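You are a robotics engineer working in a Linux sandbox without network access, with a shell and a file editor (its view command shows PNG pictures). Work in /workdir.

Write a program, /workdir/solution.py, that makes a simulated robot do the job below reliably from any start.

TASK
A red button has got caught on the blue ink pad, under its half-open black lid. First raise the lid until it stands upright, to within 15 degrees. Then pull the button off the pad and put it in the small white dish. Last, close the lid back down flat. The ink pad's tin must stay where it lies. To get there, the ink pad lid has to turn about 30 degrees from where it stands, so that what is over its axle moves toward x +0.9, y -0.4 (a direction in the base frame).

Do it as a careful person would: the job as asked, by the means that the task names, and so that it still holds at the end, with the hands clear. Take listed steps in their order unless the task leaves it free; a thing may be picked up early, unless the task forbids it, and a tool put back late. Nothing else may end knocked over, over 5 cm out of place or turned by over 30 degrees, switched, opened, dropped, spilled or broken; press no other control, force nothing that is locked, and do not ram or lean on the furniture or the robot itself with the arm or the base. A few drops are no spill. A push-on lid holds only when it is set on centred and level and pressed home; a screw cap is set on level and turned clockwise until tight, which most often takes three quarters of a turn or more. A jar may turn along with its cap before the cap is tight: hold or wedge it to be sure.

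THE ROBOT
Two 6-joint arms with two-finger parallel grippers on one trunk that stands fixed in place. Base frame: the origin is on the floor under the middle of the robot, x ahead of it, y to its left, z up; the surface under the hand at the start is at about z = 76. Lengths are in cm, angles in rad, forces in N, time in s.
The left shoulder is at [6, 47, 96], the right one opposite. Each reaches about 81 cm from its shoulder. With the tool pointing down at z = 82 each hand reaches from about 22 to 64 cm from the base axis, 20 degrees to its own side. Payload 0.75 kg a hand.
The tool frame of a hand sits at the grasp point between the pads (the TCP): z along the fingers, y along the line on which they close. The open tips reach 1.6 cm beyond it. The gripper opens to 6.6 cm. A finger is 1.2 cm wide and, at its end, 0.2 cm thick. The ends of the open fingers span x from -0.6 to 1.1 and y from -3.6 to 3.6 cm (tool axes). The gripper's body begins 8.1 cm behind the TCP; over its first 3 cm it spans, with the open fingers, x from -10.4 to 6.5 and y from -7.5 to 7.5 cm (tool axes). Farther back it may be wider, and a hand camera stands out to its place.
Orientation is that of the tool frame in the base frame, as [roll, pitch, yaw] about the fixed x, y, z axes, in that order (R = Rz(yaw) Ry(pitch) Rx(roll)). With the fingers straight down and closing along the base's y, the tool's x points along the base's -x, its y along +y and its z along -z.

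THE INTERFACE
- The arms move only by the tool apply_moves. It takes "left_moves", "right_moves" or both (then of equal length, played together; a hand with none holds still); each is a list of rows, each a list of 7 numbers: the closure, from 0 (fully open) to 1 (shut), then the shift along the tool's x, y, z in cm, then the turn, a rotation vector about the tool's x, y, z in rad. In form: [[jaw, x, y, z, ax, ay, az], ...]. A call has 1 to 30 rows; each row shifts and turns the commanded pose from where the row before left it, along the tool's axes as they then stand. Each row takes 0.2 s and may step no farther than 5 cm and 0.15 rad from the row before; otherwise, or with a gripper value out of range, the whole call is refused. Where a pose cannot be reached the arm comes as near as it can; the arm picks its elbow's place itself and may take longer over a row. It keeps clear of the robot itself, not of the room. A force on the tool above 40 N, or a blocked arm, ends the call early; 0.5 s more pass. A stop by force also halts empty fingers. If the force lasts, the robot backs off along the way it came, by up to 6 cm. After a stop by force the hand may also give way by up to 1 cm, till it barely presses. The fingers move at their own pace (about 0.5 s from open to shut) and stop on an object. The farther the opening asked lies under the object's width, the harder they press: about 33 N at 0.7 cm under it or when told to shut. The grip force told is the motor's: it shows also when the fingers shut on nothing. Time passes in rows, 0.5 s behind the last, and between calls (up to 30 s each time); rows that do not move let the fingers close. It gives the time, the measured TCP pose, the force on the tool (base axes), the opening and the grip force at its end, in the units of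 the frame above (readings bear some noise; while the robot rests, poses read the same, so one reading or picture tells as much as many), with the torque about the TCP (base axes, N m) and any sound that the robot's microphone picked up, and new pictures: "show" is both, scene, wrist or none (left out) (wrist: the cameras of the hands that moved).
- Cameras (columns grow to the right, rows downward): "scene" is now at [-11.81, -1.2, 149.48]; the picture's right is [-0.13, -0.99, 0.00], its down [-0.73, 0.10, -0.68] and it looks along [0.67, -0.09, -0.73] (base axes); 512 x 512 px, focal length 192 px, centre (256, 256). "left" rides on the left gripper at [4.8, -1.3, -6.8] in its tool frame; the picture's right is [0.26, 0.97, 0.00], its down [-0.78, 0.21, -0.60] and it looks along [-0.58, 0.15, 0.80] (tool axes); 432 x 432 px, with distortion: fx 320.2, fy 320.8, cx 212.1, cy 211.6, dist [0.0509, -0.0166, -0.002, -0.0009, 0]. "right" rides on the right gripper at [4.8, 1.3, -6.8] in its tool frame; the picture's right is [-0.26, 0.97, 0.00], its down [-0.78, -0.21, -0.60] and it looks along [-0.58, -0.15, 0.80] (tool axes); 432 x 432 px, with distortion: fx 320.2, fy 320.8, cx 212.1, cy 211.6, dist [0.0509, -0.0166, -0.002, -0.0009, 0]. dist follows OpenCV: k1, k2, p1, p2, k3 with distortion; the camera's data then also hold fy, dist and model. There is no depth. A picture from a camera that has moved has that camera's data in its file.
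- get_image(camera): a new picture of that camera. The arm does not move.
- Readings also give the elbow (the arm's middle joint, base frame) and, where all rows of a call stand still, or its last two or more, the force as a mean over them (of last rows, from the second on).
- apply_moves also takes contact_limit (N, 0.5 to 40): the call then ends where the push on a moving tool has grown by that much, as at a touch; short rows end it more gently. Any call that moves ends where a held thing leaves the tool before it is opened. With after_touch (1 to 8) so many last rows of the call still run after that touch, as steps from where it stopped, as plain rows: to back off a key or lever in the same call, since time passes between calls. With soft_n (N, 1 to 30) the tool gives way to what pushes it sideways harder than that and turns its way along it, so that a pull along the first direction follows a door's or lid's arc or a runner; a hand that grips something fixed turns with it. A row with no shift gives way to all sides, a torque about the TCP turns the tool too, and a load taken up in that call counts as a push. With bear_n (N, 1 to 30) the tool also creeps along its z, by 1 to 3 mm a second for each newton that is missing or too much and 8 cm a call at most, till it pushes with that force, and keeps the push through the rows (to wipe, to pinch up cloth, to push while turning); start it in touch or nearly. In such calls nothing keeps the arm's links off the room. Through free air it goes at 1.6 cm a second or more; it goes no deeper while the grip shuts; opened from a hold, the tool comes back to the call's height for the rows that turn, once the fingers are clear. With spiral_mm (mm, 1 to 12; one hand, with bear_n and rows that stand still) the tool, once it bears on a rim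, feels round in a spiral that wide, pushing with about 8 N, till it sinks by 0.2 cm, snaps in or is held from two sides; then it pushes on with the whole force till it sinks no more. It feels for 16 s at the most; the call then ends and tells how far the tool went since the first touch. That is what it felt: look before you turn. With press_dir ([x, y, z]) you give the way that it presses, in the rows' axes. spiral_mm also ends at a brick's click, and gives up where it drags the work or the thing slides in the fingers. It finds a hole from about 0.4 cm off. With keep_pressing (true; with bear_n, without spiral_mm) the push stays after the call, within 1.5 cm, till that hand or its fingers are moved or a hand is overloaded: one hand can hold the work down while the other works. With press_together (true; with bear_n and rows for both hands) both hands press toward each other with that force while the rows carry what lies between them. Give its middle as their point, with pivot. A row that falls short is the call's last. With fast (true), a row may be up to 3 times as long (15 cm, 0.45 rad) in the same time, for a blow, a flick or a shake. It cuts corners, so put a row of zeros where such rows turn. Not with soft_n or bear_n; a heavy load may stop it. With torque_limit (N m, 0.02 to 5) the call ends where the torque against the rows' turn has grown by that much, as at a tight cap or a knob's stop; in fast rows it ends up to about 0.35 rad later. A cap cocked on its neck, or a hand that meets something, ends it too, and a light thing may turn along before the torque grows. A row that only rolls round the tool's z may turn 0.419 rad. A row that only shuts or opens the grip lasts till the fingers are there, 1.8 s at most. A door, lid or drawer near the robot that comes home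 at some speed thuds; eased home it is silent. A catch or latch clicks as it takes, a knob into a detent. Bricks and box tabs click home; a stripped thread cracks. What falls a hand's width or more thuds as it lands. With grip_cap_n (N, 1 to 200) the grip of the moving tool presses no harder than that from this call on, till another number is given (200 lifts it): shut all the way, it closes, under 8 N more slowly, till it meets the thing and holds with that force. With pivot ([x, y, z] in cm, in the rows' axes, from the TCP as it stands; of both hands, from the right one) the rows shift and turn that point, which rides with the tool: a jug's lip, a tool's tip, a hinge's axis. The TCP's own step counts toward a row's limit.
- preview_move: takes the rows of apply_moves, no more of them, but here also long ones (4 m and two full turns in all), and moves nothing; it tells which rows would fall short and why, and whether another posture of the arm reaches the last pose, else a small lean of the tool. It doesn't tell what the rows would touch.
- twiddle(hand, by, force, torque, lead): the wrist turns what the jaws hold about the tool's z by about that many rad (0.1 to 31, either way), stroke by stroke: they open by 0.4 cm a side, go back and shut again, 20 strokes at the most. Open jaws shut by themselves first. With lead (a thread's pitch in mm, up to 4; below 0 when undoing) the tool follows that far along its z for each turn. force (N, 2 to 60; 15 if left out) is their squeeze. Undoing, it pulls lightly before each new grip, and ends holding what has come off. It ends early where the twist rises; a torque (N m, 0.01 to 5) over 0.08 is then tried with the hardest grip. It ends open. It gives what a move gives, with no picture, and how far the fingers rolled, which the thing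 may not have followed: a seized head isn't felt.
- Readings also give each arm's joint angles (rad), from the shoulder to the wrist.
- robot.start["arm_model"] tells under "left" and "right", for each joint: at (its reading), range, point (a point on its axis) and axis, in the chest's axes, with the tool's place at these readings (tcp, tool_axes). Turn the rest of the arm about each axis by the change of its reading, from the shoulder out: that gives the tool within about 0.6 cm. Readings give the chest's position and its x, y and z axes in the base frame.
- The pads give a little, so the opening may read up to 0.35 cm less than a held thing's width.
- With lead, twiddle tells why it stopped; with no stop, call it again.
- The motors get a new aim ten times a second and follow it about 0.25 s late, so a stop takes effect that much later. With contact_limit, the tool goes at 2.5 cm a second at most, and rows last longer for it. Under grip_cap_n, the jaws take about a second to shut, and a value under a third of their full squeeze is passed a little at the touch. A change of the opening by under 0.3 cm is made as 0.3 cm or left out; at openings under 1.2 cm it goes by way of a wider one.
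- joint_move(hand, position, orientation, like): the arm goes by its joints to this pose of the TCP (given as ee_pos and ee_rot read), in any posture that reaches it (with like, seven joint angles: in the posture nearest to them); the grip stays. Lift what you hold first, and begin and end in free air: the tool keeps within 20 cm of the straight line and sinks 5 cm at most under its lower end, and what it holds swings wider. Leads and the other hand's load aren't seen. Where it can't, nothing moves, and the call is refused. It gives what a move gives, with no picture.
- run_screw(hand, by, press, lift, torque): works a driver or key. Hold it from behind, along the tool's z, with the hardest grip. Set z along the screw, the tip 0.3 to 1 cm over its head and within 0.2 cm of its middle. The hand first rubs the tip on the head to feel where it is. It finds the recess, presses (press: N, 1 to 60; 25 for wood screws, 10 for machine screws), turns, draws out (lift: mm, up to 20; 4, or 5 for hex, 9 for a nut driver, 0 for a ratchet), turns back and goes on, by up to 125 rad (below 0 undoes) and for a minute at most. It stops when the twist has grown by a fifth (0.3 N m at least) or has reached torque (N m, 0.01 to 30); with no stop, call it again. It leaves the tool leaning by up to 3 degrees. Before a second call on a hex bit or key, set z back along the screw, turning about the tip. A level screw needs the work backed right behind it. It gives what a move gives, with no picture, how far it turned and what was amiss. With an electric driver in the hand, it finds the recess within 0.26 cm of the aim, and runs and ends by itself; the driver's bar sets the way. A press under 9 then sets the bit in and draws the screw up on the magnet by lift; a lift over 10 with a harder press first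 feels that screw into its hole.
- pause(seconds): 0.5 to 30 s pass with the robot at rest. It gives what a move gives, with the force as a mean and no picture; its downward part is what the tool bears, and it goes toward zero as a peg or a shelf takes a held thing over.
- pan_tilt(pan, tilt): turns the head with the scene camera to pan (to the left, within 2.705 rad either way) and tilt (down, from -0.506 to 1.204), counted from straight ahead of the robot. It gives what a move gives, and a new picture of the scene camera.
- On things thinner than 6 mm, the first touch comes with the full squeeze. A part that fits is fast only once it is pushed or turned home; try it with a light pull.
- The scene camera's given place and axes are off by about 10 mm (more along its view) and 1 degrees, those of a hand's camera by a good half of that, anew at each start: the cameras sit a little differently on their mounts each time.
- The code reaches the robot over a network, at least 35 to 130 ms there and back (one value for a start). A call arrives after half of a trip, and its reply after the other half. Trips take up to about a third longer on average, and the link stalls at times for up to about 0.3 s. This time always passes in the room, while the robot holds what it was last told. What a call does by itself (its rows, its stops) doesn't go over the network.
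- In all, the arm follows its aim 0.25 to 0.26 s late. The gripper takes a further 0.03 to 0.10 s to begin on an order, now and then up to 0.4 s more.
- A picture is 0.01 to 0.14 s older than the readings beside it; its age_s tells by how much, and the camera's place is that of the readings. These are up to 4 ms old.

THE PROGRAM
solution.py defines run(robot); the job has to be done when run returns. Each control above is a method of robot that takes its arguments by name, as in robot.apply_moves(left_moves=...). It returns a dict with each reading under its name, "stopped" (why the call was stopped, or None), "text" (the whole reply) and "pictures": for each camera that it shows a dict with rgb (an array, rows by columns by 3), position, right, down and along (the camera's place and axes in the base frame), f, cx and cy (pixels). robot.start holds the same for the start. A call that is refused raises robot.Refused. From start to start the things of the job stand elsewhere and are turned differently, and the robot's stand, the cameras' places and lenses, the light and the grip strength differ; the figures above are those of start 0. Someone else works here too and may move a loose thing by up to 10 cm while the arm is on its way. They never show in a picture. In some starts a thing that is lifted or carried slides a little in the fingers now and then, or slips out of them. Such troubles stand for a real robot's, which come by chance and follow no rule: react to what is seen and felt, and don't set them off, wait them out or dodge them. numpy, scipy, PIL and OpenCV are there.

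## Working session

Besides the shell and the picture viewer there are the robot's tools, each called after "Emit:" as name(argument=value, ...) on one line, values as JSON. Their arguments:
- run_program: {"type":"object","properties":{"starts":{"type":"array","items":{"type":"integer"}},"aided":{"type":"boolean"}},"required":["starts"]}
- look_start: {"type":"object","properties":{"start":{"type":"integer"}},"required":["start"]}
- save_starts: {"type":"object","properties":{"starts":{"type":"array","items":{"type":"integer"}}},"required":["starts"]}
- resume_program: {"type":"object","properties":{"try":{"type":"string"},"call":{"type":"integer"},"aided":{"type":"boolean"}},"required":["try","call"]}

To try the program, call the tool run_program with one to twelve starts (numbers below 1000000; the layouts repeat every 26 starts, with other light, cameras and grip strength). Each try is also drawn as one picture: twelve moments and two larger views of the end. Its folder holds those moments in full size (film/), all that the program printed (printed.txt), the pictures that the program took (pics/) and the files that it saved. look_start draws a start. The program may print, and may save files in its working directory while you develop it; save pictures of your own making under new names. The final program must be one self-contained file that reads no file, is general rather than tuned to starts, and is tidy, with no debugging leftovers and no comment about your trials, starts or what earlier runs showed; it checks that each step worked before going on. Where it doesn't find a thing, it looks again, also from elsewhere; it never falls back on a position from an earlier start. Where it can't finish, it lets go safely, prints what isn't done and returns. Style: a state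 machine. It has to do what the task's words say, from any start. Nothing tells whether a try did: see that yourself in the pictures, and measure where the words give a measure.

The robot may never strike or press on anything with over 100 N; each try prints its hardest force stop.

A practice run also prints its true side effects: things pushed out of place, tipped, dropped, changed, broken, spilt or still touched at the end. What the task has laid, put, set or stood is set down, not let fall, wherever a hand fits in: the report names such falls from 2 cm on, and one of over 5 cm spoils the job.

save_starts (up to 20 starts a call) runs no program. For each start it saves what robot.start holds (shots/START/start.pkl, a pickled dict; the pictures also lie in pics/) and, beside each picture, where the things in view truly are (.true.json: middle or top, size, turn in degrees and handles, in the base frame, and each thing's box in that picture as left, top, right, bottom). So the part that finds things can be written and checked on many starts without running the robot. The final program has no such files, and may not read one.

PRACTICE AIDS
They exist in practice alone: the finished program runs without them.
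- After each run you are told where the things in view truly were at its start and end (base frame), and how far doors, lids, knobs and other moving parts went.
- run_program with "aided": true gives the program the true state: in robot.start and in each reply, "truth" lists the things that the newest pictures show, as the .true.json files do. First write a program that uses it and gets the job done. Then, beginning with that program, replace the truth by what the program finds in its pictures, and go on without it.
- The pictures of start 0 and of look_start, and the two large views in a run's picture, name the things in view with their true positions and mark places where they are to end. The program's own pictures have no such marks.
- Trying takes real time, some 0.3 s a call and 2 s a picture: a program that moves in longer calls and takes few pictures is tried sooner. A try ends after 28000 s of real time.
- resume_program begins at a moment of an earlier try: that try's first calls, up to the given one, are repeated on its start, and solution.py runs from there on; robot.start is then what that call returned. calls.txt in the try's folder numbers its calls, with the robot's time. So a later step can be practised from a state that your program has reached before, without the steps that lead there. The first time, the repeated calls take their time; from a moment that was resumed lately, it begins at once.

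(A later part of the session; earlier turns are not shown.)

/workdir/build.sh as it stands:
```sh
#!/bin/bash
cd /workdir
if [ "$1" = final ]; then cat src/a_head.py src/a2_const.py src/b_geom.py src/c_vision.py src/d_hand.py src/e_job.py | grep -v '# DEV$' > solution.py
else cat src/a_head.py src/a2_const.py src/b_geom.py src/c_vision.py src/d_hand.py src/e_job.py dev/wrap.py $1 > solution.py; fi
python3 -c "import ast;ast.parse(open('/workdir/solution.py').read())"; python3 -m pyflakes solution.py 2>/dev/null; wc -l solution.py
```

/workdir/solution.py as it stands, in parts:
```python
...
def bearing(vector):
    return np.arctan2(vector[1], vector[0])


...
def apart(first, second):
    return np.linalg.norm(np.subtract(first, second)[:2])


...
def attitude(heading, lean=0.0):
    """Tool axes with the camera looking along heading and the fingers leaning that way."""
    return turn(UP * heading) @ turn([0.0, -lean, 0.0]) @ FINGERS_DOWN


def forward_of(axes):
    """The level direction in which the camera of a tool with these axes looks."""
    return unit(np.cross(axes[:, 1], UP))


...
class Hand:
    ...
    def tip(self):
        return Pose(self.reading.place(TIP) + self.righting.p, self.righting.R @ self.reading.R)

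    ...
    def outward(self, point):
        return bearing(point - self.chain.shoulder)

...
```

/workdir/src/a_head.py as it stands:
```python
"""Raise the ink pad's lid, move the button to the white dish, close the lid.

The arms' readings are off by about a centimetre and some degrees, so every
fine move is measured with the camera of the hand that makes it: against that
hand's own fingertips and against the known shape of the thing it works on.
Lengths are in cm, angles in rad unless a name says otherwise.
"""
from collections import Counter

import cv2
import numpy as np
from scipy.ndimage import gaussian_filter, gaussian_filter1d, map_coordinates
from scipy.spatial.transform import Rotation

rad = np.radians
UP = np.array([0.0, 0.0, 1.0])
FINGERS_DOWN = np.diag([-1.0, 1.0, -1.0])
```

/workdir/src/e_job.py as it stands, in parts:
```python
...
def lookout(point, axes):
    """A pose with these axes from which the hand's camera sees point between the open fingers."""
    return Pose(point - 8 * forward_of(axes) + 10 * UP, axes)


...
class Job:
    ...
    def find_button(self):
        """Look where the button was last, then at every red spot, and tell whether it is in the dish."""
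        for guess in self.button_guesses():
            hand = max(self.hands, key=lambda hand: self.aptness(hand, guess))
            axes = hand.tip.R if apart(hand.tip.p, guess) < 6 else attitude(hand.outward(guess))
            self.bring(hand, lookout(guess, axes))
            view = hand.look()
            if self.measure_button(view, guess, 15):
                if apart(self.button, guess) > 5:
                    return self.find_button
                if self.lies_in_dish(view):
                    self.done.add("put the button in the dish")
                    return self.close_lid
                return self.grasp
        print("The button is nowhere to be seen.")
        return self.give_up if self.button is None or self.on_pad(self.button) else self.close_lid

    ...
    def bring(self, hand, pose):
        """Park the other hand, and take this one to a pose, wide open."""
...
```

Emit:
run_program(starts=[312,313,314,315,316,317,318,319,320,321,322,323])

```text
start 312: the program ran to its end; ended at 128 s after 70 calls; force stops 0; side effects: none; picture: runs/025_start312/film.png
truly, at the start (base frame, cm): ink pad lid middle [42.6, -11.0, 80.3], turned to 59.7 degrees (shut 0.0, open 180.0); bead dish top [49.5, 6.3, 77.0], turned -90.0 degrees; white bead dish middle [49.5, 6.3, 77.8], turned -90.0 degrees; ink pad middle [40.5, -10.0, 76.6], turned -115.0 degrees; coral floss skein middle [49.5, 31.2, 76.7], turned -92.0 degrees; teal floss skein middle [51.9, 31.0, 76.7], turned -89.0 degrees; yellow floss skein middle [54.3, 30.8, 76.7], turned -90.0 degrees; floss tray middle [54.5, 31.0, 77.1], turned -90.0 degrees; small findings box lid middle [60.1, -14.9, 78.1], turned 137.0 degrees; small findings box middle [60.1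, -14.9, 77.3], turned 137.0 degrees; tailor's chalk middle [56.2, -49.4, 76.3], turned -55.0 degrees; cut bead organiser lid middle [69.7, -27.3, 78.6], turned to -0.0 degrees (shut 0.0, open 180.0)
truly, at the end (base frame, cm): ink pad lid middle [40.7, -9.7, 77.4], turned to -0.0 degrees (shut 0.0, open 180.0); bead dish top [49.5, 6.3, 77.0], turned -90.0 degrees; coral floss skein middle [49.5, 31.2, 76.7], turned -92.0 degrees; ink pad middle [40.7, -9.8, 76.6], turned -115.0 degrees; teal floss skein middle [51.9, 31.0, 76.7], turned -89.0 degrees; yellow floss skein middle [54.3, 30.8, 76.7], turned -90.0 degrees; floss tray middle [54.5, 31.0, 77.1], turned -90.0 degrees; white bead dish middle [49.5, 6.3, 77.8], turned -90.0 degrees; small hoop inner ring middle [55.0, 50.5, 76.5], turned -90.0 degrees; small hoop outer ring middle [55.7, 50.5, 76.5], turned -90.0 degrees; tailor's chalk middle [56.2, -49.4, 76.3], turned -55.0 degrees; small findings box lid middle [60.1, -14.9, 78.1], turned 137.0 degrees; small findings box middle [60.1, -14.9, 77.3], turned 137.0 degrees
truly, parts that move: ink pad lid turns from 0 (shut) to 180 (open) degrees: 59.7 at the start, -0 to 94.3 on the way, -0 at the end; cut bead organiser lid turns from 0 (shut) to 180 (open) degrees: -0 at the start, -0 to -0 on the way, -0 at the end; seed bead organiser lid turns from 0 (shut) to 180 (open) degrees: -0 at the start, -0 to -0 on the way, -0 at the end
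Done.

start 313: the program ran to its end; ended at 122 s after 67 calls; force stops 0; side effects: none; picture: runs/025_start313/film.png
truly, at the start (base frame, cm): ink pad lid middle [42.6, -11.0, 80.3], turned to 59.7 degrees (shut 0.0, open 180.0); button middle [39.3, -13.4, 77.4], turned -126.0 degrees; bead dish top [49.5, 6.3, 77.0], turned -90.0 degrees; white bead dish middle [49.5, 6.3, 77.8], turned -90.0 degrees; ink pad middle [40.5, -10.0, 76.6], turned -115.0 degrees; coral floss skein middle [49.5, 31.2, 76.7], turned -92.0 degrees; teal floss skein middle [51.9, 31.0, 76.7], turned -89.0 degrees; yellow floss skein middle [54.3, 30.8, 76.7], turned -90.0 degrees; floss tray middle [54.5, 31.0, 77.1], turned -90.0 degrees; small findings box lid middle [60.1, -14.8, 78.1], turned 137.0 degrees; small findings box middle [60.1, -14.8, 77.3], turned 137.0 degrees; seed bead organiser lid middle [67.8, -6.0, 78.6], turned to -0.0 degrees (shut 0.0, open 180.0)
truly, at the end (base frame, cm): ink pad lid middle [40.8, -9.6, 77.4], turned to -0.0 degrees (shut 0.0, open 180.0); bead dish top [49.5, 6.3, 77.0], turned -90.0 degrees; coral floss skein middle [49.5, 31.2, 76.7], turned -92.0 degrees; teal floss skein middle [51.9, 31.0, 76.7], turned -89.0 degrees; yellow floss skein middle [54.3, 30.8, 76.7], turned -90.0 degrees; floss tray middle [54.5, 31.0, 77.1], turned -90.0 degrees; white bead dish middle [49.5, 6.3, 77.8], turned -90.0 degrees; small hoop inner ring middle [55.0, 50.5, 76.5], turned -90.0 degrees; small hoop outer ring middle [55.7, 50.5, 76.5], turned -90.0 degrees; tailor's chalk middle [56.2, -49.3, 76.3], turned -55.0 degrees; small findings box lid middle [60.1, -14.8, 78.1], turned 137.0 degrees; small findings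 box middle [60.1, -14.8, 77.3], turned 137.0 degrees
truly, parts that move: ink pad lid turns from 0 (shut) to 180 (open) degrees: 59.7 at the start, -0 to 92.2 on the way, -0 at the end; seed bead organiser lid turns from 0 (shut) to 180 (open) degrees: -0 at the start, -0 to -0 on the way, -0 at the end; cut bead organiser lid turns from 0 (shut) to 180 (open) degrees: -0 at the start, -0 to -0 on the way, -0 at the end
Done.

start 314: the program ran to its end; ended at 127 s after 71 calls; force stops 0; side effects: none; picture: runs/025_start314/film.png
truly, at the start (base frame, cm): ink pad lid middle [42.6, -6.0, 80.3], turned to 59.7 degrees (shut 0.0, open 180.0); button middle [40.8, -3.8, 77.4], turned 101.0 degrees; bead dish top [49.5, 11.3, 77.0], turned -90.0 degrees; white bead dish middle [49.5, 11.3, 77.8], turned -90.0 degrees; ink pad middle [40.5, -5.0, 76.6], turned -115.0 degrees; coral floss skein middle [49.5, 36.2, 76.7], turned -92.0 degrees; teal floss skein middle [51.9, 36.0, 76.7], turned -89.0 degrees; yellow floss skein middle [54.3, 35.8, 76.7], turned -90.0 degrees; small findings box lid middle [60.1, -9.8, 78.1], turned 137.0 degrees; floss tray middle [54.5, 36.0, 77.1], turned -90.0 degrees; small findings box middle [60.1, -9.8, 77.3], turned 137.0 degrees; seed bead organiser lid middle [67.8, -1.0, 78.6], turned to -0.0 degrees (shut 0.0, open 180.0)
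truly, at the end (base frame, cm): ink pad lid middle [40.6, -5.1, 77.4], turned to -0.0 degrees (shut 0.0, open 180.0); button middle [49.0, 11.7, 77.2], turned 77.0 degrees; bead dish top [49.5, 11.3, 77.0], turned -90.0 degrees; coral floss skein middle [49.5, 36.2, 76.7], turned -92.0 degrees; teal floss skein middle [51.9, 36.0, 76.7], turned -89.0 degrees; yellow floss skein middle [54.3, 35.8, 76.7], turned -90.0 degrees; floss tray middle [54.5, 36.0, 77.1], turned -90.0 degrees; ink pad middle [40.6, -5.1, 76.6], turned -114.0 degrees; white bead dish middle [49.5, 11.3, 77.8], turned -90.0 degrees; tailor's chalk middle [56.2, -44.3, 76.3], turned -55.0 degrees; small findings box lid middle [60.1, -9.8, 78.1], turned 137.0 degrees
truly, parts that move: ink pad lid turns from 0 (shut) to 180 (open) degrees: 59.7 at the start, -0 to 93.5 on the way, -0 at the end; seed bead organiser lid turns from 0 (shut) to 180 (open) degrees: -0 at the start, -0 to -0 on the way, -0 at the end; cut bead organiser lid turns from 0 (shut) to 180 (open) degrees: -0 at the start, -0 to -0 on the way, -0 at the end
Done.

start 315: the program ran to its end; ended at 120 s after 66 calls; force stops 0; side effects: none; picture: runs/025_start315/film.png
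truly, at the start (base frame, cm): ink pad lid middle [42.6, -11.0, 80.3], turned to 59.7 degrees (shut 0.0, open 180.0); button middle [38.7, -11.1, 77.4], turned 167.0 degrees; bead dish top [49.5, 6.3, 77.0], turned -90.0 degrees; white bead dish middle [49.5, 6.3, 77.8], turned -90.0 degrees; ink pad middle [40.5, -10.0, 76.6], turned -115.0 degrees; small findings box lid middle [60.1, -14.8, 78.1], turned 137.0 degrees; small findings box middle [60.1, -14.8, 77.3], turned 137.0 degrees; coral floss skein middle [49.5, 31.2, 76.7], turned -92.0 degrees; teal floss skein middle [51.9, 31.0, 76.7], turned -89.0 degrees; yellow floss skein middle [54.3, 30.8, 76.7], turned -90.0 degrees; floss tray middle [54.5, 31.0, 77.1], turned -90.0 degrees; cut bead organiser lid middle [69.7, -27.3, 78.6], turned to -0.0 degrees (shut 0.0, open 180.0); tailor's chalk middle [56.2, -49.3, 76.3], turned -55.0 degrees; cut bead organiser middle [69.8, -27.2, 77.5], turned 137.0 degrees; black felt sheet middle [67.4, -14.8, 76.4], turned -90.0 degrees; seed bead organiser lid middle [67.8, -6.0, 78.6], turned to -0.0 degrees (shut 0.0, open 180.0)
truly, at the end (base frame, cm): ink pad lid middle [40.5, -10.1, 77.4], turned to -0.0 degrees (shut 0.0, open 180.0); bead dish top [49.5, 6.3, 77.0], turned -90.0 degrees; coral floss skein middle [49.5, 31.2, 76.7], turned -92.0 degrees; teal floss skein middle [51.9, 31.0, 76.7], turned -89.0 degrees; ink pad middle [40.5, -10.1, 76.6], turned -115.0 degrees; yellow floss skein middle [54.3, 30.8, 76.7], turned -90.0 degrees; floss tray middle [54.5, 31.0, 77.1], turned -90.0 degrees; white bead dish middle [49.5, 6.3, 77.8], turned -90.0 degrees; small hoop inner ring middle [55.0, 50.5, 76.5], turned -90.0 degrees; small hoop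 outer ring middle [55.7, 50.5, 76.5], turned -90.0 degrees; tailor's chalk middle [56.2, -49.3, 76.3], turned -55.0 degrees; small findings box lid middle [60.1, -14.8, 78.1], turned 137.0 degrees; small findings box middle [60.1, -14.8, 77.3], turned 137.0 degrees
truly, parts that move: ink pad lid turns from 0 (shut) to 180 (open) degrees: 59.7 at the start, -0 to 92.9 on the way, -0 at the end; cut bead organiser lid turns from 0 (shut) to 180 (open) degrees: -0 at the start, -0 to -0 on the way, -0 at the end; seed bead organiser lid turns from 0 (shut) to 180 (open) degrees: -0 at the start, -0 to -0 on the way, -0 at the end
Done.

start 316: the program ran to its end; ended at 120 s after 67 calls; force stops 0; side effects: none; picture: runs/025_start316/film.png
truly, at the start (base frame, cm): ink pad lid middle [42.6, -1.0, 80.3], turned to 59.7 degrees (shut 0.0, open 180.0); button middle [41.6, 2.1, 77.4], turned -173.0 degrees; bead dish top [49.5, 16.3, 77.0], turned -90.0 degrees; ink pad middle [40.5, 0.0, 76.6], turned -115.0 degrees; white bead dish middle [49.5, 16.3, 77.8], turned -90.0 degrees; small findings box lid middle [60.1, -4.9, 78.1], turned 137.0 degrees
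truly, at the end (base frame, cm): ink pad lid middle [40.5, 0.0, 77.4], turned to -0.0 degrees (shut 0.0, open 180.0); bead dish top [49.7, 16.5, 77.0], turned -90.0 degrees; coral floss skein middle [49.5, 41.2, 76.7], turned -92.0 degrees; white bead dish middle [49.7, 16.5, 77.8], turned -90.0 degrees; teal floss skein middle [51.9, 41.0, 76.7], turned -89.0 degrees; yellow floss skein middle [54.3, 40.8, 76.7], turned -90.0 degrees; floss tray middle [54.5, 41.0, 77.1], turned -90.0 degrees; tailor's chalk middle [56.2, -39.4, 76.3], turned -55.0 degrees; ink pad middle [40.5, 0.0, 76.6], turned -115.0 degrees
truly, parts that move: ink pad lid turns from 0 (shut) to 180 (open) degrees: 59.7 at the start, -0 to 93.4 on the way, -0 at the end; seed bead organiser lid turns from 0 (shut) to 180 (open) degrees: -0 at the start, -0 to -0 on the way, -0 at the end; cut bead organiser lid turns from 0 (shut) to 180 (open) degrees: -0 at the start, -0 to -0 on the way, -0 at the end
Done.

start 317: the program ran to its end; ended at 123 s after 68 calls; force stops 0; side effects: none; picture: runs/025_start317/film.png
truly, at the start (base frame, cm): ink pad lid middle [42.6, -11.0, 80.3], turned to 59.7 degrees (shut 0.0, open 180.0); bead dish top [49.5, 6.3, 77.0], turned -90.0 degrees; white bead dish middle [49.5, 6.3, 77.8], turned -90.0 degrees; ink pad middle [40.5, -10.0, 76.6], turned -115.0 degrees; coral floss skein middle [49.5, 31.2, 76.7], turned -92.0 degrees; teal floss skein middle [51.9, 31.0, 76.7], turned -89.0 degrees; cut bead organiser lid middle [69.7, -27.3, 78.6], turned to -0.0 degrees (shut 0.0, open 180.0); tailor's chalk middle [56.2, -49.3, 76.3], turned -55.0 degrees; yellow floss skein middle [54.3, 30.8, 76.7], turned -90.0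 degrees; floss tray middle [54.5, 31.0, 77.1], turned -90.0 degrees; cut bead organiser middle [69.8, -27.2, 77.5], turned 137.0 degrees; black felt sheet middle [67.4, -14.8, 76.4], turned -90.0 degrees; seed bead organiser lid middle [67.8, -6.0, 78.6], turned to -0.0 degrees (shut 0.0, open 180.0); grid mat middle [70.8, -15.0, 76.1], turned -90.0 degrees; seed bead organiser middle [67.9, -6.0, 77.5], turned 47.0 degrees; lilac floss skein middle [72.9, -12.5, 77.4], turned -91.0 degrees
truly, at the end (base frame, cm): ink pad lid middle [40.8, -9.6, 77.4], turned to -0.0 degrees (shut 0.0, open 180.0); bead dish top [49.5, 6.2, 77.0], turned -88.0 degrees; coral floss skein middle [49.5, 31.2, 76.7], turned -92.0 degrees; teal floss skein middle [51.9, 31.0, 76.7], turned -89.0 degrees; ink pad middle [40.8, -9.7, 76.6], turned -115.0 degrees; yellow floss skein middle [54.3, 30.8, 76.7], turned -90.0 degrees; floss tray middle [54.5, 31.0, 77.1], turned -90.0 degrees; white bead dish middle [49.5, 6.2, 77.8], turned -88.0 degrees; tailor's chalk middle [56.2, -49.3, 76.3], turned -55.0 degrees; small hoop inner ring middle [55.0, 50.5, 76.5], turned -90.0 degrees; small hoop outer ring middle [55.7, 50.5, 76.5], turned -90.0 degrees
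truly, parts that move: ink pad lid turns from 0 (shut) to 180 (open) degrees: 59.7 at the start, -0 to 91.5 on the way, -0 at the end; cut bead organiser lid turns from 0 (shut) to 180 (open) degrees: -0 at the start, -0 to -0 on the way, -0 at the end; seed bead organiser lid turns from 0 (shut) to 180 (open) degrees: -0 at the start, -0 to -0 on the way, -0 at the end
Done.

start 318: the program ran to its end; ended at 130 s after 69 calls; force stops 0; side effects: none; picture: runs/025_start318/film.png
truly, at the start (base frame, cm): ink pad lid middle [42.6, -11.0, 80.3], turned to 59.7 degrees (shut 0.0, open 180.0); button middle [38.3, -11.7, 77.4], turned -60.0 degrees; bead dish top [49.5, 6.3, 77.0], turned -90.0 degrees; white bead dish middle [49.5, 6.3, 77.8], turned -90.0 degrees; ink pad middle [40.5, -10.0, 76.6], turned -115.0 degrees; coral floss skein middle [49.5, 31.2, 76.7], turned -92.0 degrees; teal floss skein middle [51.9, 31.0, 76.7], turned -89.0 degrees; yellow floss skein middle [54.3, 30.8, 76.7], turned -90.0 degrees; floss tray middle [54.5, 31.0, 77.1], turned -90.0 degrees; small findings box lid middle [60.1, -14.8, 78.1], turned 137.0 degrees; small findings box middle [60.1, -14.8, 77.3], turned 137.0 degrees
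truly, at the end (base frame, cm): ink pad lid middle [40.7, -9.7, 77.4], turned to -0.0 degrees (shut 0.0, open 180.0); bead dish top [49.5, 6.3, 77.0], turned -90.0 degrees; coral floss skein middle [49.5, 31.2, 76.7], turned -92.0 degrees; teal floss skein middle [51.9, 31.0, 76.7], turned -89.0 degrees; yellow floss skein middle [54.3, 30.8, 76.7], turned -90.0 degrees; floss tray middle [54.5, 31.0, 77.1], turned -90.0 degrees; white bead dish middle [49.5, 6.3, 77.8], turned -90.0 degrees; tailor's chalk middle [56.2, -49.3, 76.3], turned -55.0 degrees; small hoop inner ring middle [55.0, 50.5, 76.5], turned -90.0 degrees; small hoop outer ring middle [55.7, 50.5, 76.5], turned -90.0 degrees; small findings box lid middle [60.1, -14.8, 78.1], turned 137.0 degrees; small findings box middle [60.1, -14.8, 77.3], turned 137.0 degrees
truly, parts that move: ink pad lid turns from 0 (shut) to 180 (open) degrees: 59.7 at the start, -0 to 93.2 on the way, -0 at the end; seed bead organiser lid turns from 0 (shut) to 180 (open) degrees: -0 at the start, -0 to -0 on the way, -0 at the end; cut bead organiser lid turns from 0 (shut) to 180 (open) degrees: -0 at the start, -0 to -0 on the way, -0 at the end
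Done.

start 319: the program ran to its end; ended at 124 s after 66 calls; force stops 0; side effects: none; picture: runs/025_start319/film.png
truly, at the start (base frame, cm): ink pad lid middle [42.6, -16.0, 80.3], turned to 59.7 degrees (shut 0.0, open 180.0); button middle [38.5, -17.2, 77.4], turned 154.0 degrees; bead dish top [49.5, 1.3, 77.0], turned -90.0 degrees; white bead dish middle [49.5, 1.3, 77.8], turned -90.0 degrees; ink pad middle [40.5, -15.0, 76.6], turned -115.0 degrees; coral floss skein middle [49.5, 26.2, 76.7], turned -92.0 degrees; teal floss skein middle [51.9, 26.0, 76.7], turned -89.0 degrees; yellow floss skein middle [54.3, 25.8, 76.7], turned -90.0 degrees
truly, at the end (base frame, cm): ink pad lid middle [40.4, -15.2, 77.4], turned to -0.0 degrees (shut 0.0, open 180.0); bead dish top [49.5, 1.3, 77.0], turned -90.0 degrees; ink pad middle [40.5, -15.2, 76.6], turned -115.0 degrees; coral floss skein middle [49.5, 26.2, 76.7], turned -92.0 degrees; teal floss skein middle [51.9, 26.0, 76.7], turned -89.0 degrees; yellow floss skein middle [54.3, 25.8, 76.7], turned -90.0 degrees; floss tray middle [54.5, 26.0, 77.1], turned -90.0 degrees; small hoop inner ring middle [55.0, 45.5, 76.5], turned -90.0 degrees; small hoop outer ring middle [55.7, 45.5, 76.5], turned -90.0 degrees; small findings box lid middle [60.1, -19.9, 78.1], turned 137.0 degrees; small findings box middle [60.1, -19.9, 77.3], turned 137.0 degrees; white bead dish middle [49.5, 1.3, 77.8], turned -90.0 degrees; tailor's chalk middle [56.2, -54.4, 76.3], turned -55.0 degrees; small hoop thumbscrew middle [61.1, 46.5, 76.5], turned to 0.0 degrees (shut 0.0, open 1440.0)
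truly, parts that move: ink pad lid turns from 0 (shut) to 180 (open) degrees: 59.7 at the start, -0 to 93.1 on the way, -0 at the end; small hoop thumbscrew turns from 0 (shut) to 1440 (open) degrees: 0 at the start, 0 to 0 on the way, 0 at the end; seed bead organiser lid turns from 0 (shut) to 180 (open) degrees: -0 at the start, -0 to -0 on the way, -0 at the end; cut bead organiser lid turns from 0 (shut) to 180 (open) degrees: -0 at the start, -0 to -0 on the way, -0 at the end
Done.

start 320: the program ran to its end; ended at 121 s after 64 calls; force stops 0; side effects: none; picture: runs/025_start320/film.png
truly, at the start (base frame, cm): ink pad lid middle [42.6, -11.0, 80.3], turned to 59.7 degrees (shut 0.0, open 180.0); button middle [37.7, -12.3, 77.4], turned -53.0 degrees; bead dish top [49.5, 6.3, 77.0], turned -90.0 degrees; ink pad middle [40.5, -10.0, 76.6], turned -115.0 degrees; white bead dish middle [49.5, 6.3, 77.8], turned -90.0 degrees; small findings box lid middle [60.1, -14.8, 78.1], turned 137.0 degrees; small findings box middle [60.1, -14.8, 77.3], turned 137.0 degrees; coral floss skein middle [49.5, 31.2, 76.7], turned -92.0 degrees
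truly, at the end (base frame, cm): ink pad lid middle [40.5, -10.1, 77.4], turned to -0.0 degrees (shut 0.0, open 180.0); bead dish top [49.5, 6.3, 77.0], turned -90.0 degrees; coral floss skein middle [49.5, 31.2, 76.7], turned -92.0 degrees; teal floss skein middle [51.9, 31.0, 76.7], turned -89.0 degrees; yellow floss skein middle [54.3, 30.8, 76.7], turned -90.0 degrees; floss tray middle [54.5, 31.0, 77.1], turned -90.0 degrees; white bead dish middle [49.5, 6.3, 77.8], turned -90.0 degrees; tailor's chalk middle [56.2, -49.3, 76.3], turned -55.0 degrees; small hoop inner ring middle [55.0, 50.5, 76.5], turned -90.0 degrees; small hoop outer ring middle [55.7, 50.5, 76.5], turned -90.0 degrees; small findings box lid middle [60.1, -14.8, 78.1], turned 137.0 degrees; small findings box middle [60.1, -14.8, 77.3], turned 137.0 degrees
truly, parts that move: ink pad lid turns from 0 (shut) to 180 (open) degrees: 59.7 at the start, -0 to 92.1 on the way, -0 at the end; seed bead organiser lid turns from 0 (shut) to 180 (open) degrees: -0 at the start, -0 to -0 on the way, -0 at the end; cut bead organiser lid turns from 0 (shut) to 180 (open) degrees: -0 at the start, -0 to -0 on the way, -0 at the end
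Done.

start 321: the program ran to its end; ended at 130 s after 72 calls; force stops 0; side effects: none; picture: runs/025_start321/film.png
truly, at the start (base frame, cm): ink pad lid middle [42.6, -11.0, 80.3], turned to 59.7 degrees (shut 0.0, open 180.0); button middle [41.8, -7.0, 77.4], turned 134.0 degrees; bead dish top [49.5, 6.3, 77.0], turned -90.0 degrees; ink pad middle [40.5, -10.0, 76.6], turned -115.0 degrees; white bead dish middle [49.5, 6.3, 77.8], turned -90.0 degrees; small findings box lid middle [60.1, -14.9, 78.1], turned 137.0 degrees; small findings box middle [60.1, -14.9, 77.3], turned 137.0 degrees; coral floss skein middle [49.5, 31.2, 76.7], turned -92.0 degrees; teal floss skein middle [51.9, 31.0, 76.7], turned -89.0 degrees; yellow floss skein middle [54.3, 30.8, 76.7], turned -90.0 degrees; floss tray middle [54.5, 31.0, 77.1], turned -90.0 degrees; black felt sheet middle [67.4, -14.8, 76.4], turned -90.0 degrees; cut bead organiser lid middle [69.7, -27.3, 78.6], turned to -0.0 degrees (shut 0.0, open 180.0); seed bead organiser lid middle [67.8, -6.0, 78.6], turned to -0.0 degrees (shut 0.0, open 180.0); cut bead organiser middle [69.8, -27.2, 77.5], turned 137.0 degrees; seed bead organiser middle [67.9, -6.0, 77.5], turned 47.0 degrees
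truly, at the end (base frame, cm): ink pad lid middle [40.7, -9.7, 77.4], turned to -0.0 degrees (shut 0.0, open 180.0); bead dish top [49.5, 6.3, 77.0], turned -90.0 degrees; coral floss skein middle [49.5, 31.2, 76.7], turned -92.0 degrees; ink pad middle [40.7, -9.8, 76.6], turned -115.0 degrees; teal floss skein middle [51.9, 31.0, 76.7], turned -89.0 degrees; yellow floss skein middle [54.3, 30.8, 76.7], turned -90.0 degrees; floss tray middle [54.5, 31.0, 77.1], turned -90.0 degrees; white bead dish middle [49.5, 6.3, 77.8], turned -90.0 degrees; small hoop inner ring middle [55.0, 50.5, 76.5], turned -90.0 degrees; small hoop outer ring middle [55.7, 50.5, 76.5], turned -90.0 degrees; tailor's chalk middle [56.2, -49.4, 76.3], turned -55.0 degrees; small findings box lid middle [60.1, -14.9, 78.1], turned 137.0 degrees; small findings box middle [60.1, -14.9, 77.3], turned 137.0 degrees
truly, parts that move: ink pad lid turns from 0 (shut) to 180 (open) degrees: 59.7 at the start, -0 to 92.7 on the way, -0 at the end; cut bead organiser lid turns from 0 (shut) to 180 (open) degrees: -0 at the start, -0 to -0 on the way, -0 at the end; seed bead organiser lid turns from 0 (shut) to 180 (open) degrees: -0 at the start, -0 to -0 on the way, -0 at the end
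Done.

start 322: the program ran to its end; ended at 127 s after 69 calls; force stops 0; side effects: none; picture: runs/025_start322/film.png
truly, at the start (base frame, cm): ink pad lid middle [42.6, -16.0, 80.3], turned to 59.7 degrees (shut 0.0, open 180.0); bead dish top [49.5, 1.3, 77.0], turned -90.0 degrees; ink pad middle [40.5, -15.0, 76.6], turned -115.0 degrees; white bead dish middle [49.5, 1.3, 77.8], turned -90.0 degrees; small findings box lid middle [60.1, -19.8, 78.1], turned 137.0 degrees; small findings box middle [60.1, -19.8, 77.3], turned 137.0 degrees; cut bead organiser lid middle [69.7, -32.3, 78.6], turned to -0.0 degrees (shut 0.0, open 180.0); cut bead organiser middle [69.8, -32.2, 77.5], turned 137.0 degrees; black felt sheet middle [67.4, -19.8, 76.4], turned -90.0 degrees; coral floss skein middle [49.5, 26.2, 76.7], turned -92.0 degrees; teal floss skein middle [51.9, 26.0, 76.7], turned -89.0 degrees; seed bead organiser lid middle [67.8, -11.0, 78.6], turned to -0.0 degrees (shut 0.0, open 180.0); grid mat middle [70.8, -20.0, 76.1], turned -90.0 degrees; yellow floss skein middle [54.3, 25.8, 76.7], turned -90.0 degrees; floss tray middle [54.5, 26.0, 77.1], turned -90.0 degrees; seed bead organiser middle [67.9, -11.0, 77.5], turned 47.0 degrees
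truly, at the end (base frame, cm): ink pad lid middle [40.5, -15.0, 77.4], turned to -0.0 degrees (shut 0.0, open 180.0); bead dish top [49.5, 1.3, 77.0], turned -90.0 degrees; ink pad middle [40.5, -15.0, 76.6], turned -115.0 degrees; coral floss skein middle [49.5, 26.2, 76.7], turned -92.0 degrees; teal floss skein middle [51.9, 26.0, 76.7], turned -89.0 degrees; yellow floss skein middle [54.3, 25.8, 76.7], turned -90.0 degrees; floss tray middle [54.5, 26.0, 77.1], turned -90.0 degrees; small hoop inner ring middle [55.0, 45.5, 76.5], turned -90.0 degrees; small hoop outer ring middle [55.7, 45.5, 76.5], turned -90.0 degrees; small findings box lid middle [60.1, -19.8, 78.1], turned 137.0 degrees; small findings box middle [60.1, -19.8, 77.3], turned 137.0 degrees; tailor's chalk middle [56.2, -54.3, 76.3], turned -55.0 degrees; small hoop thumbscrew middle [61.1, 46.5, 76.5], turned to 0.0 degrees (shut 0.0, open 1440.0); white bead dish middle [49.5, 1.3, 77.8], turned -90.0 degrees
truly, parts that move: ink pad lid turns from 0 (shut) to 180 (open) degrees: 59.7 at the start, -0 to 95 on the way, -0 at the end; cut bead organiser lid turns from 0 (shut) to 180 (open) degrees: -0 at the start, -0 to -0 on the way, -0 at the end; seed bead organiser lid turns from 0 (shut) to 180 (open) degrees: -0 at the start, -0 to -0 on the way, -0 at the end; small hoop thumbscrew turns from 0 (shut) to 1440 (open) degrees: 0 at the start, 0 to 0 on the way, 0 at the end
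Done.

start 323: the program ran to its end; ended at 131 s after 72 calls; force stops 0; side effects: none; picture: runs/025_start323/film.png
truly, at the start (base frame, cm): ink pad lid middle [42.6, -11.0, 80.3], turned to 59.7 degrees (shut 0.0, open 180.0); button middle [39.4, -12.5, 77.4], turned 12.0 degrees; bead dish top [49.5, 6.3, 77.0], turned -90.0 degrees; white bead dish middle [49.5, 6.3, 77.8], turned -90.0 degrees; ink pad middle [40.5, -10.0, 76.6], turned -115.0 degrees; coral floss skein middle [49.5, 31.2, 76.7], turned -92.0 degrees; teal floss skein middle [51.9, 31.0, 76.7], turned -89.0 degrees; yellow floss skein middle [54.3, 30.8, 76.7], turned -90.0 degrees; floss tray middle [54.5, 31.0, 77.1], turned -90.0 degrees; small findings box lid middle [60.1, -14.9, 78.1], turned 137.0 degrees; small findings box middle [60.1, -14.9, 77.3], turned 137.0 degrees; seed bead organiser lid middle [67.8, -6.0, 78.6], turned to -0.0 degrees (shut 0.0, open 180.0)
truly, at the end (base frame, cm): ink pad lid middle [40.6, -9.8, 77.4], turned to -0.0 degrees (shut 0.0, open 180.0); bead dish top [49.5, 6.3, 77.0], turned -90.0 degrees; coral floss skein middle [49.5, 31.2, 76.7], turned -92.0 degrees; ink pad middle [40.6, -9.8, 76.6], turned -115.0 degrees; teal floss skein middle [51.9, 31.0, 76.7], turned -89.0 degrees; yellow floss skein middle [54.3, 30.8, 76.7], turned -90.0 degrees; floss tray middle [54.5, 31.0, 77.1], turned -90.0 degrees; white bead dish middle [49.5, 6.3, 77.8], turned -90.0 degrees; tailor's chalk middle [56.2, -49.4, 76.3], turned -55.0 degrees; small hoop outer ring middle [55.7, 50.5, 76.5], turned -90.0 degrees; small findings box lid middle [60.1, -14.9, 78.1], turned 137.0 degrees; small findings box middle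 [60.1, -14.9, 77.3], turned 137.0 degrees
truly, parts that move: ink pad lid turns from 0 (shut) to 180 (open) degrees: 59.7 at the start, -0 to 92.4 on the way, -0 at the end; seed bead organiser lid turns from 0 (shut) to 180 (open) degrees: -0 at the start, -0 to -0 on the way, -0 at the end; cut bead organiser lid turns from 0 (shut) to 180 (open) degrees: -0 at the start, -0 to -0 on the way, -0 at the end
Done.
```

```bash
cd /workdir && cp solution.py my/solution_025.py && ls runs/025_start312/pics | head -50 | tr '\n' ' '; cat > dev/final_sheet.py <<'E'
import sys,glob,cv2,numpy as np
ims=[]
for d in sorted(glob.glob(f'/workdir/runs/{sys.argv[1]}_*'),key=lambda d:int(d.split('start')[-1])):
    p=sorted(glob.glob(d+'/pics/*.png'))
    for f in (p[-3],p[-1]):
        im=cv2.resize(cv2.imread(f),(240,240),interpolation=cv2.INTER_AREA)
        cv2.putText(im,d.split('start')[-1],(4,18),0,.6,(0,255,255),2); ims.append(im)
while len(ims)%6: ims.append(ims[0]*0)
cv2.imwrite('/workdir/my/m.png',np.vstack([np.hstack(ims[i:i+6]) for i in range(0,len(ims),6)]))
E
python3 dev/final_sheet.py 025
```

```text
000_left.json 000_left.png 000_right.json 000_right.png 000_scene.json 000_scene.png 006_left.json 006_left.png 007_right.json 007_right.png 008_scene.json 008_scene.png 010_right.json 010_right.png 013_right.json 013_right.png 020_right.json 020_right.png 023_scene.json 023_scene.png 025_right.json 025_right.png 031_right.json 031_right.png 035_right.json 035_right.png 051_right.json 051_right.png 070_right.json 070_right.png 073_right.json 073_right.png 086_right.json 086_right.png 
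```

View /workdir/my/m.png

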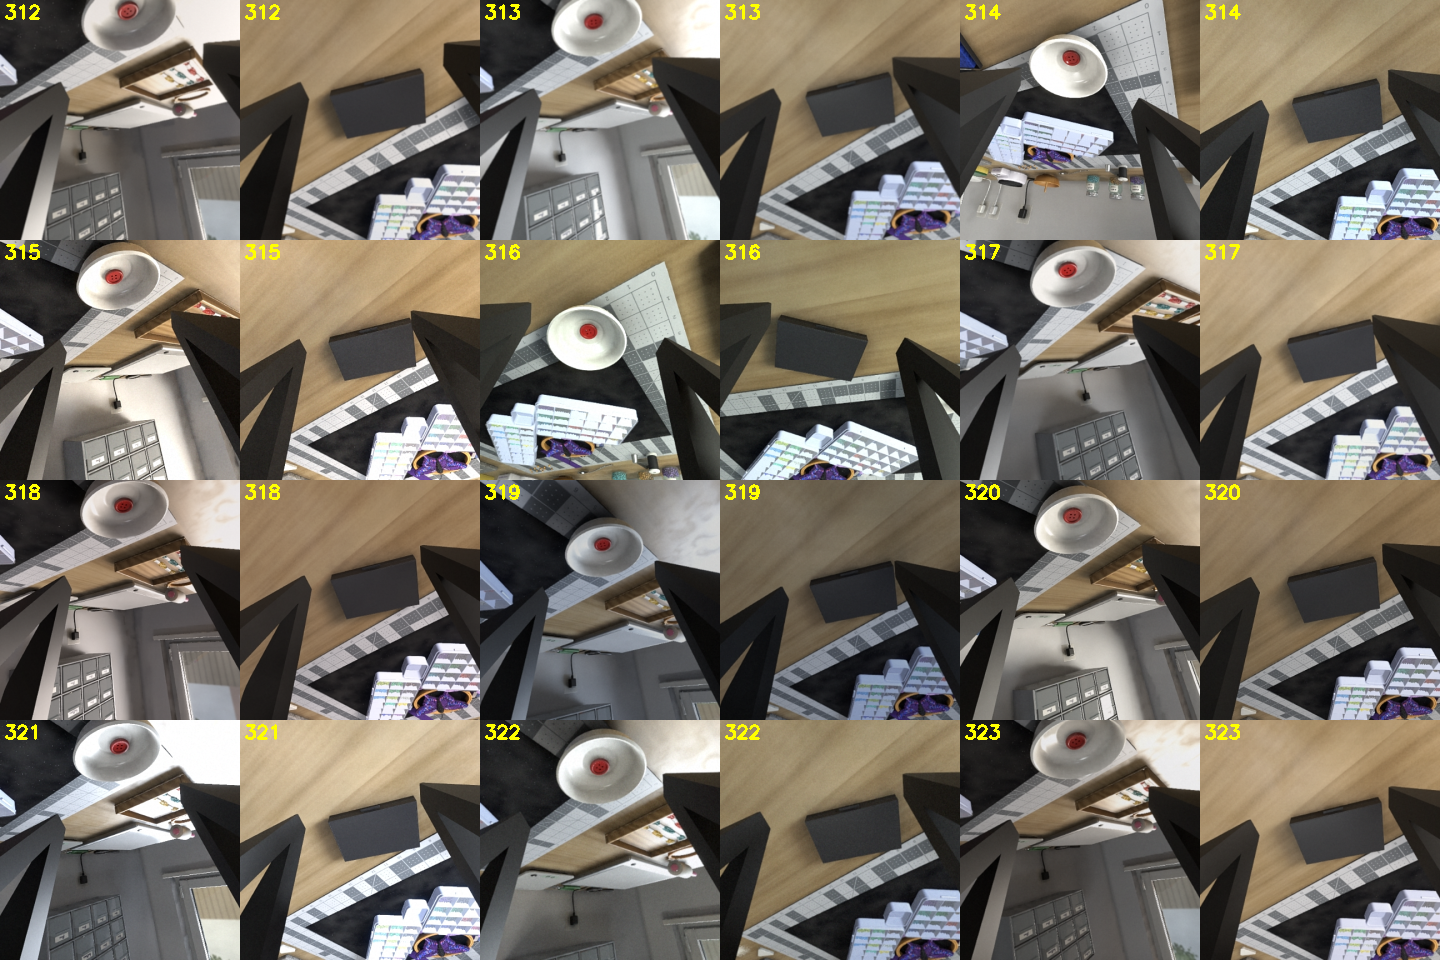

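```bash
cd /workdir && python3 - <<'E'
p='src/e_job.py'; s=open(p).read()
old='''            axes = hand.tip.R if apart(hand.tip.p, guess) < 6 else attitude(hand.outward(guess))
            self.bring(hand, lookout(guess, axes))
'''
new='''            heading = bearing(forward_of(hand.tip.R)) if apart(hand.tip.p, guess) < 6 else hand.outward(guess)
            self.bring(hand, lookout(guess, attitude(heading)))
'''
assert old in s
open(p,'w').write(s.replace(old,new))
E
./build.sh final; awk 'length>120' solution.py
```

```text
1233 solution.py
```

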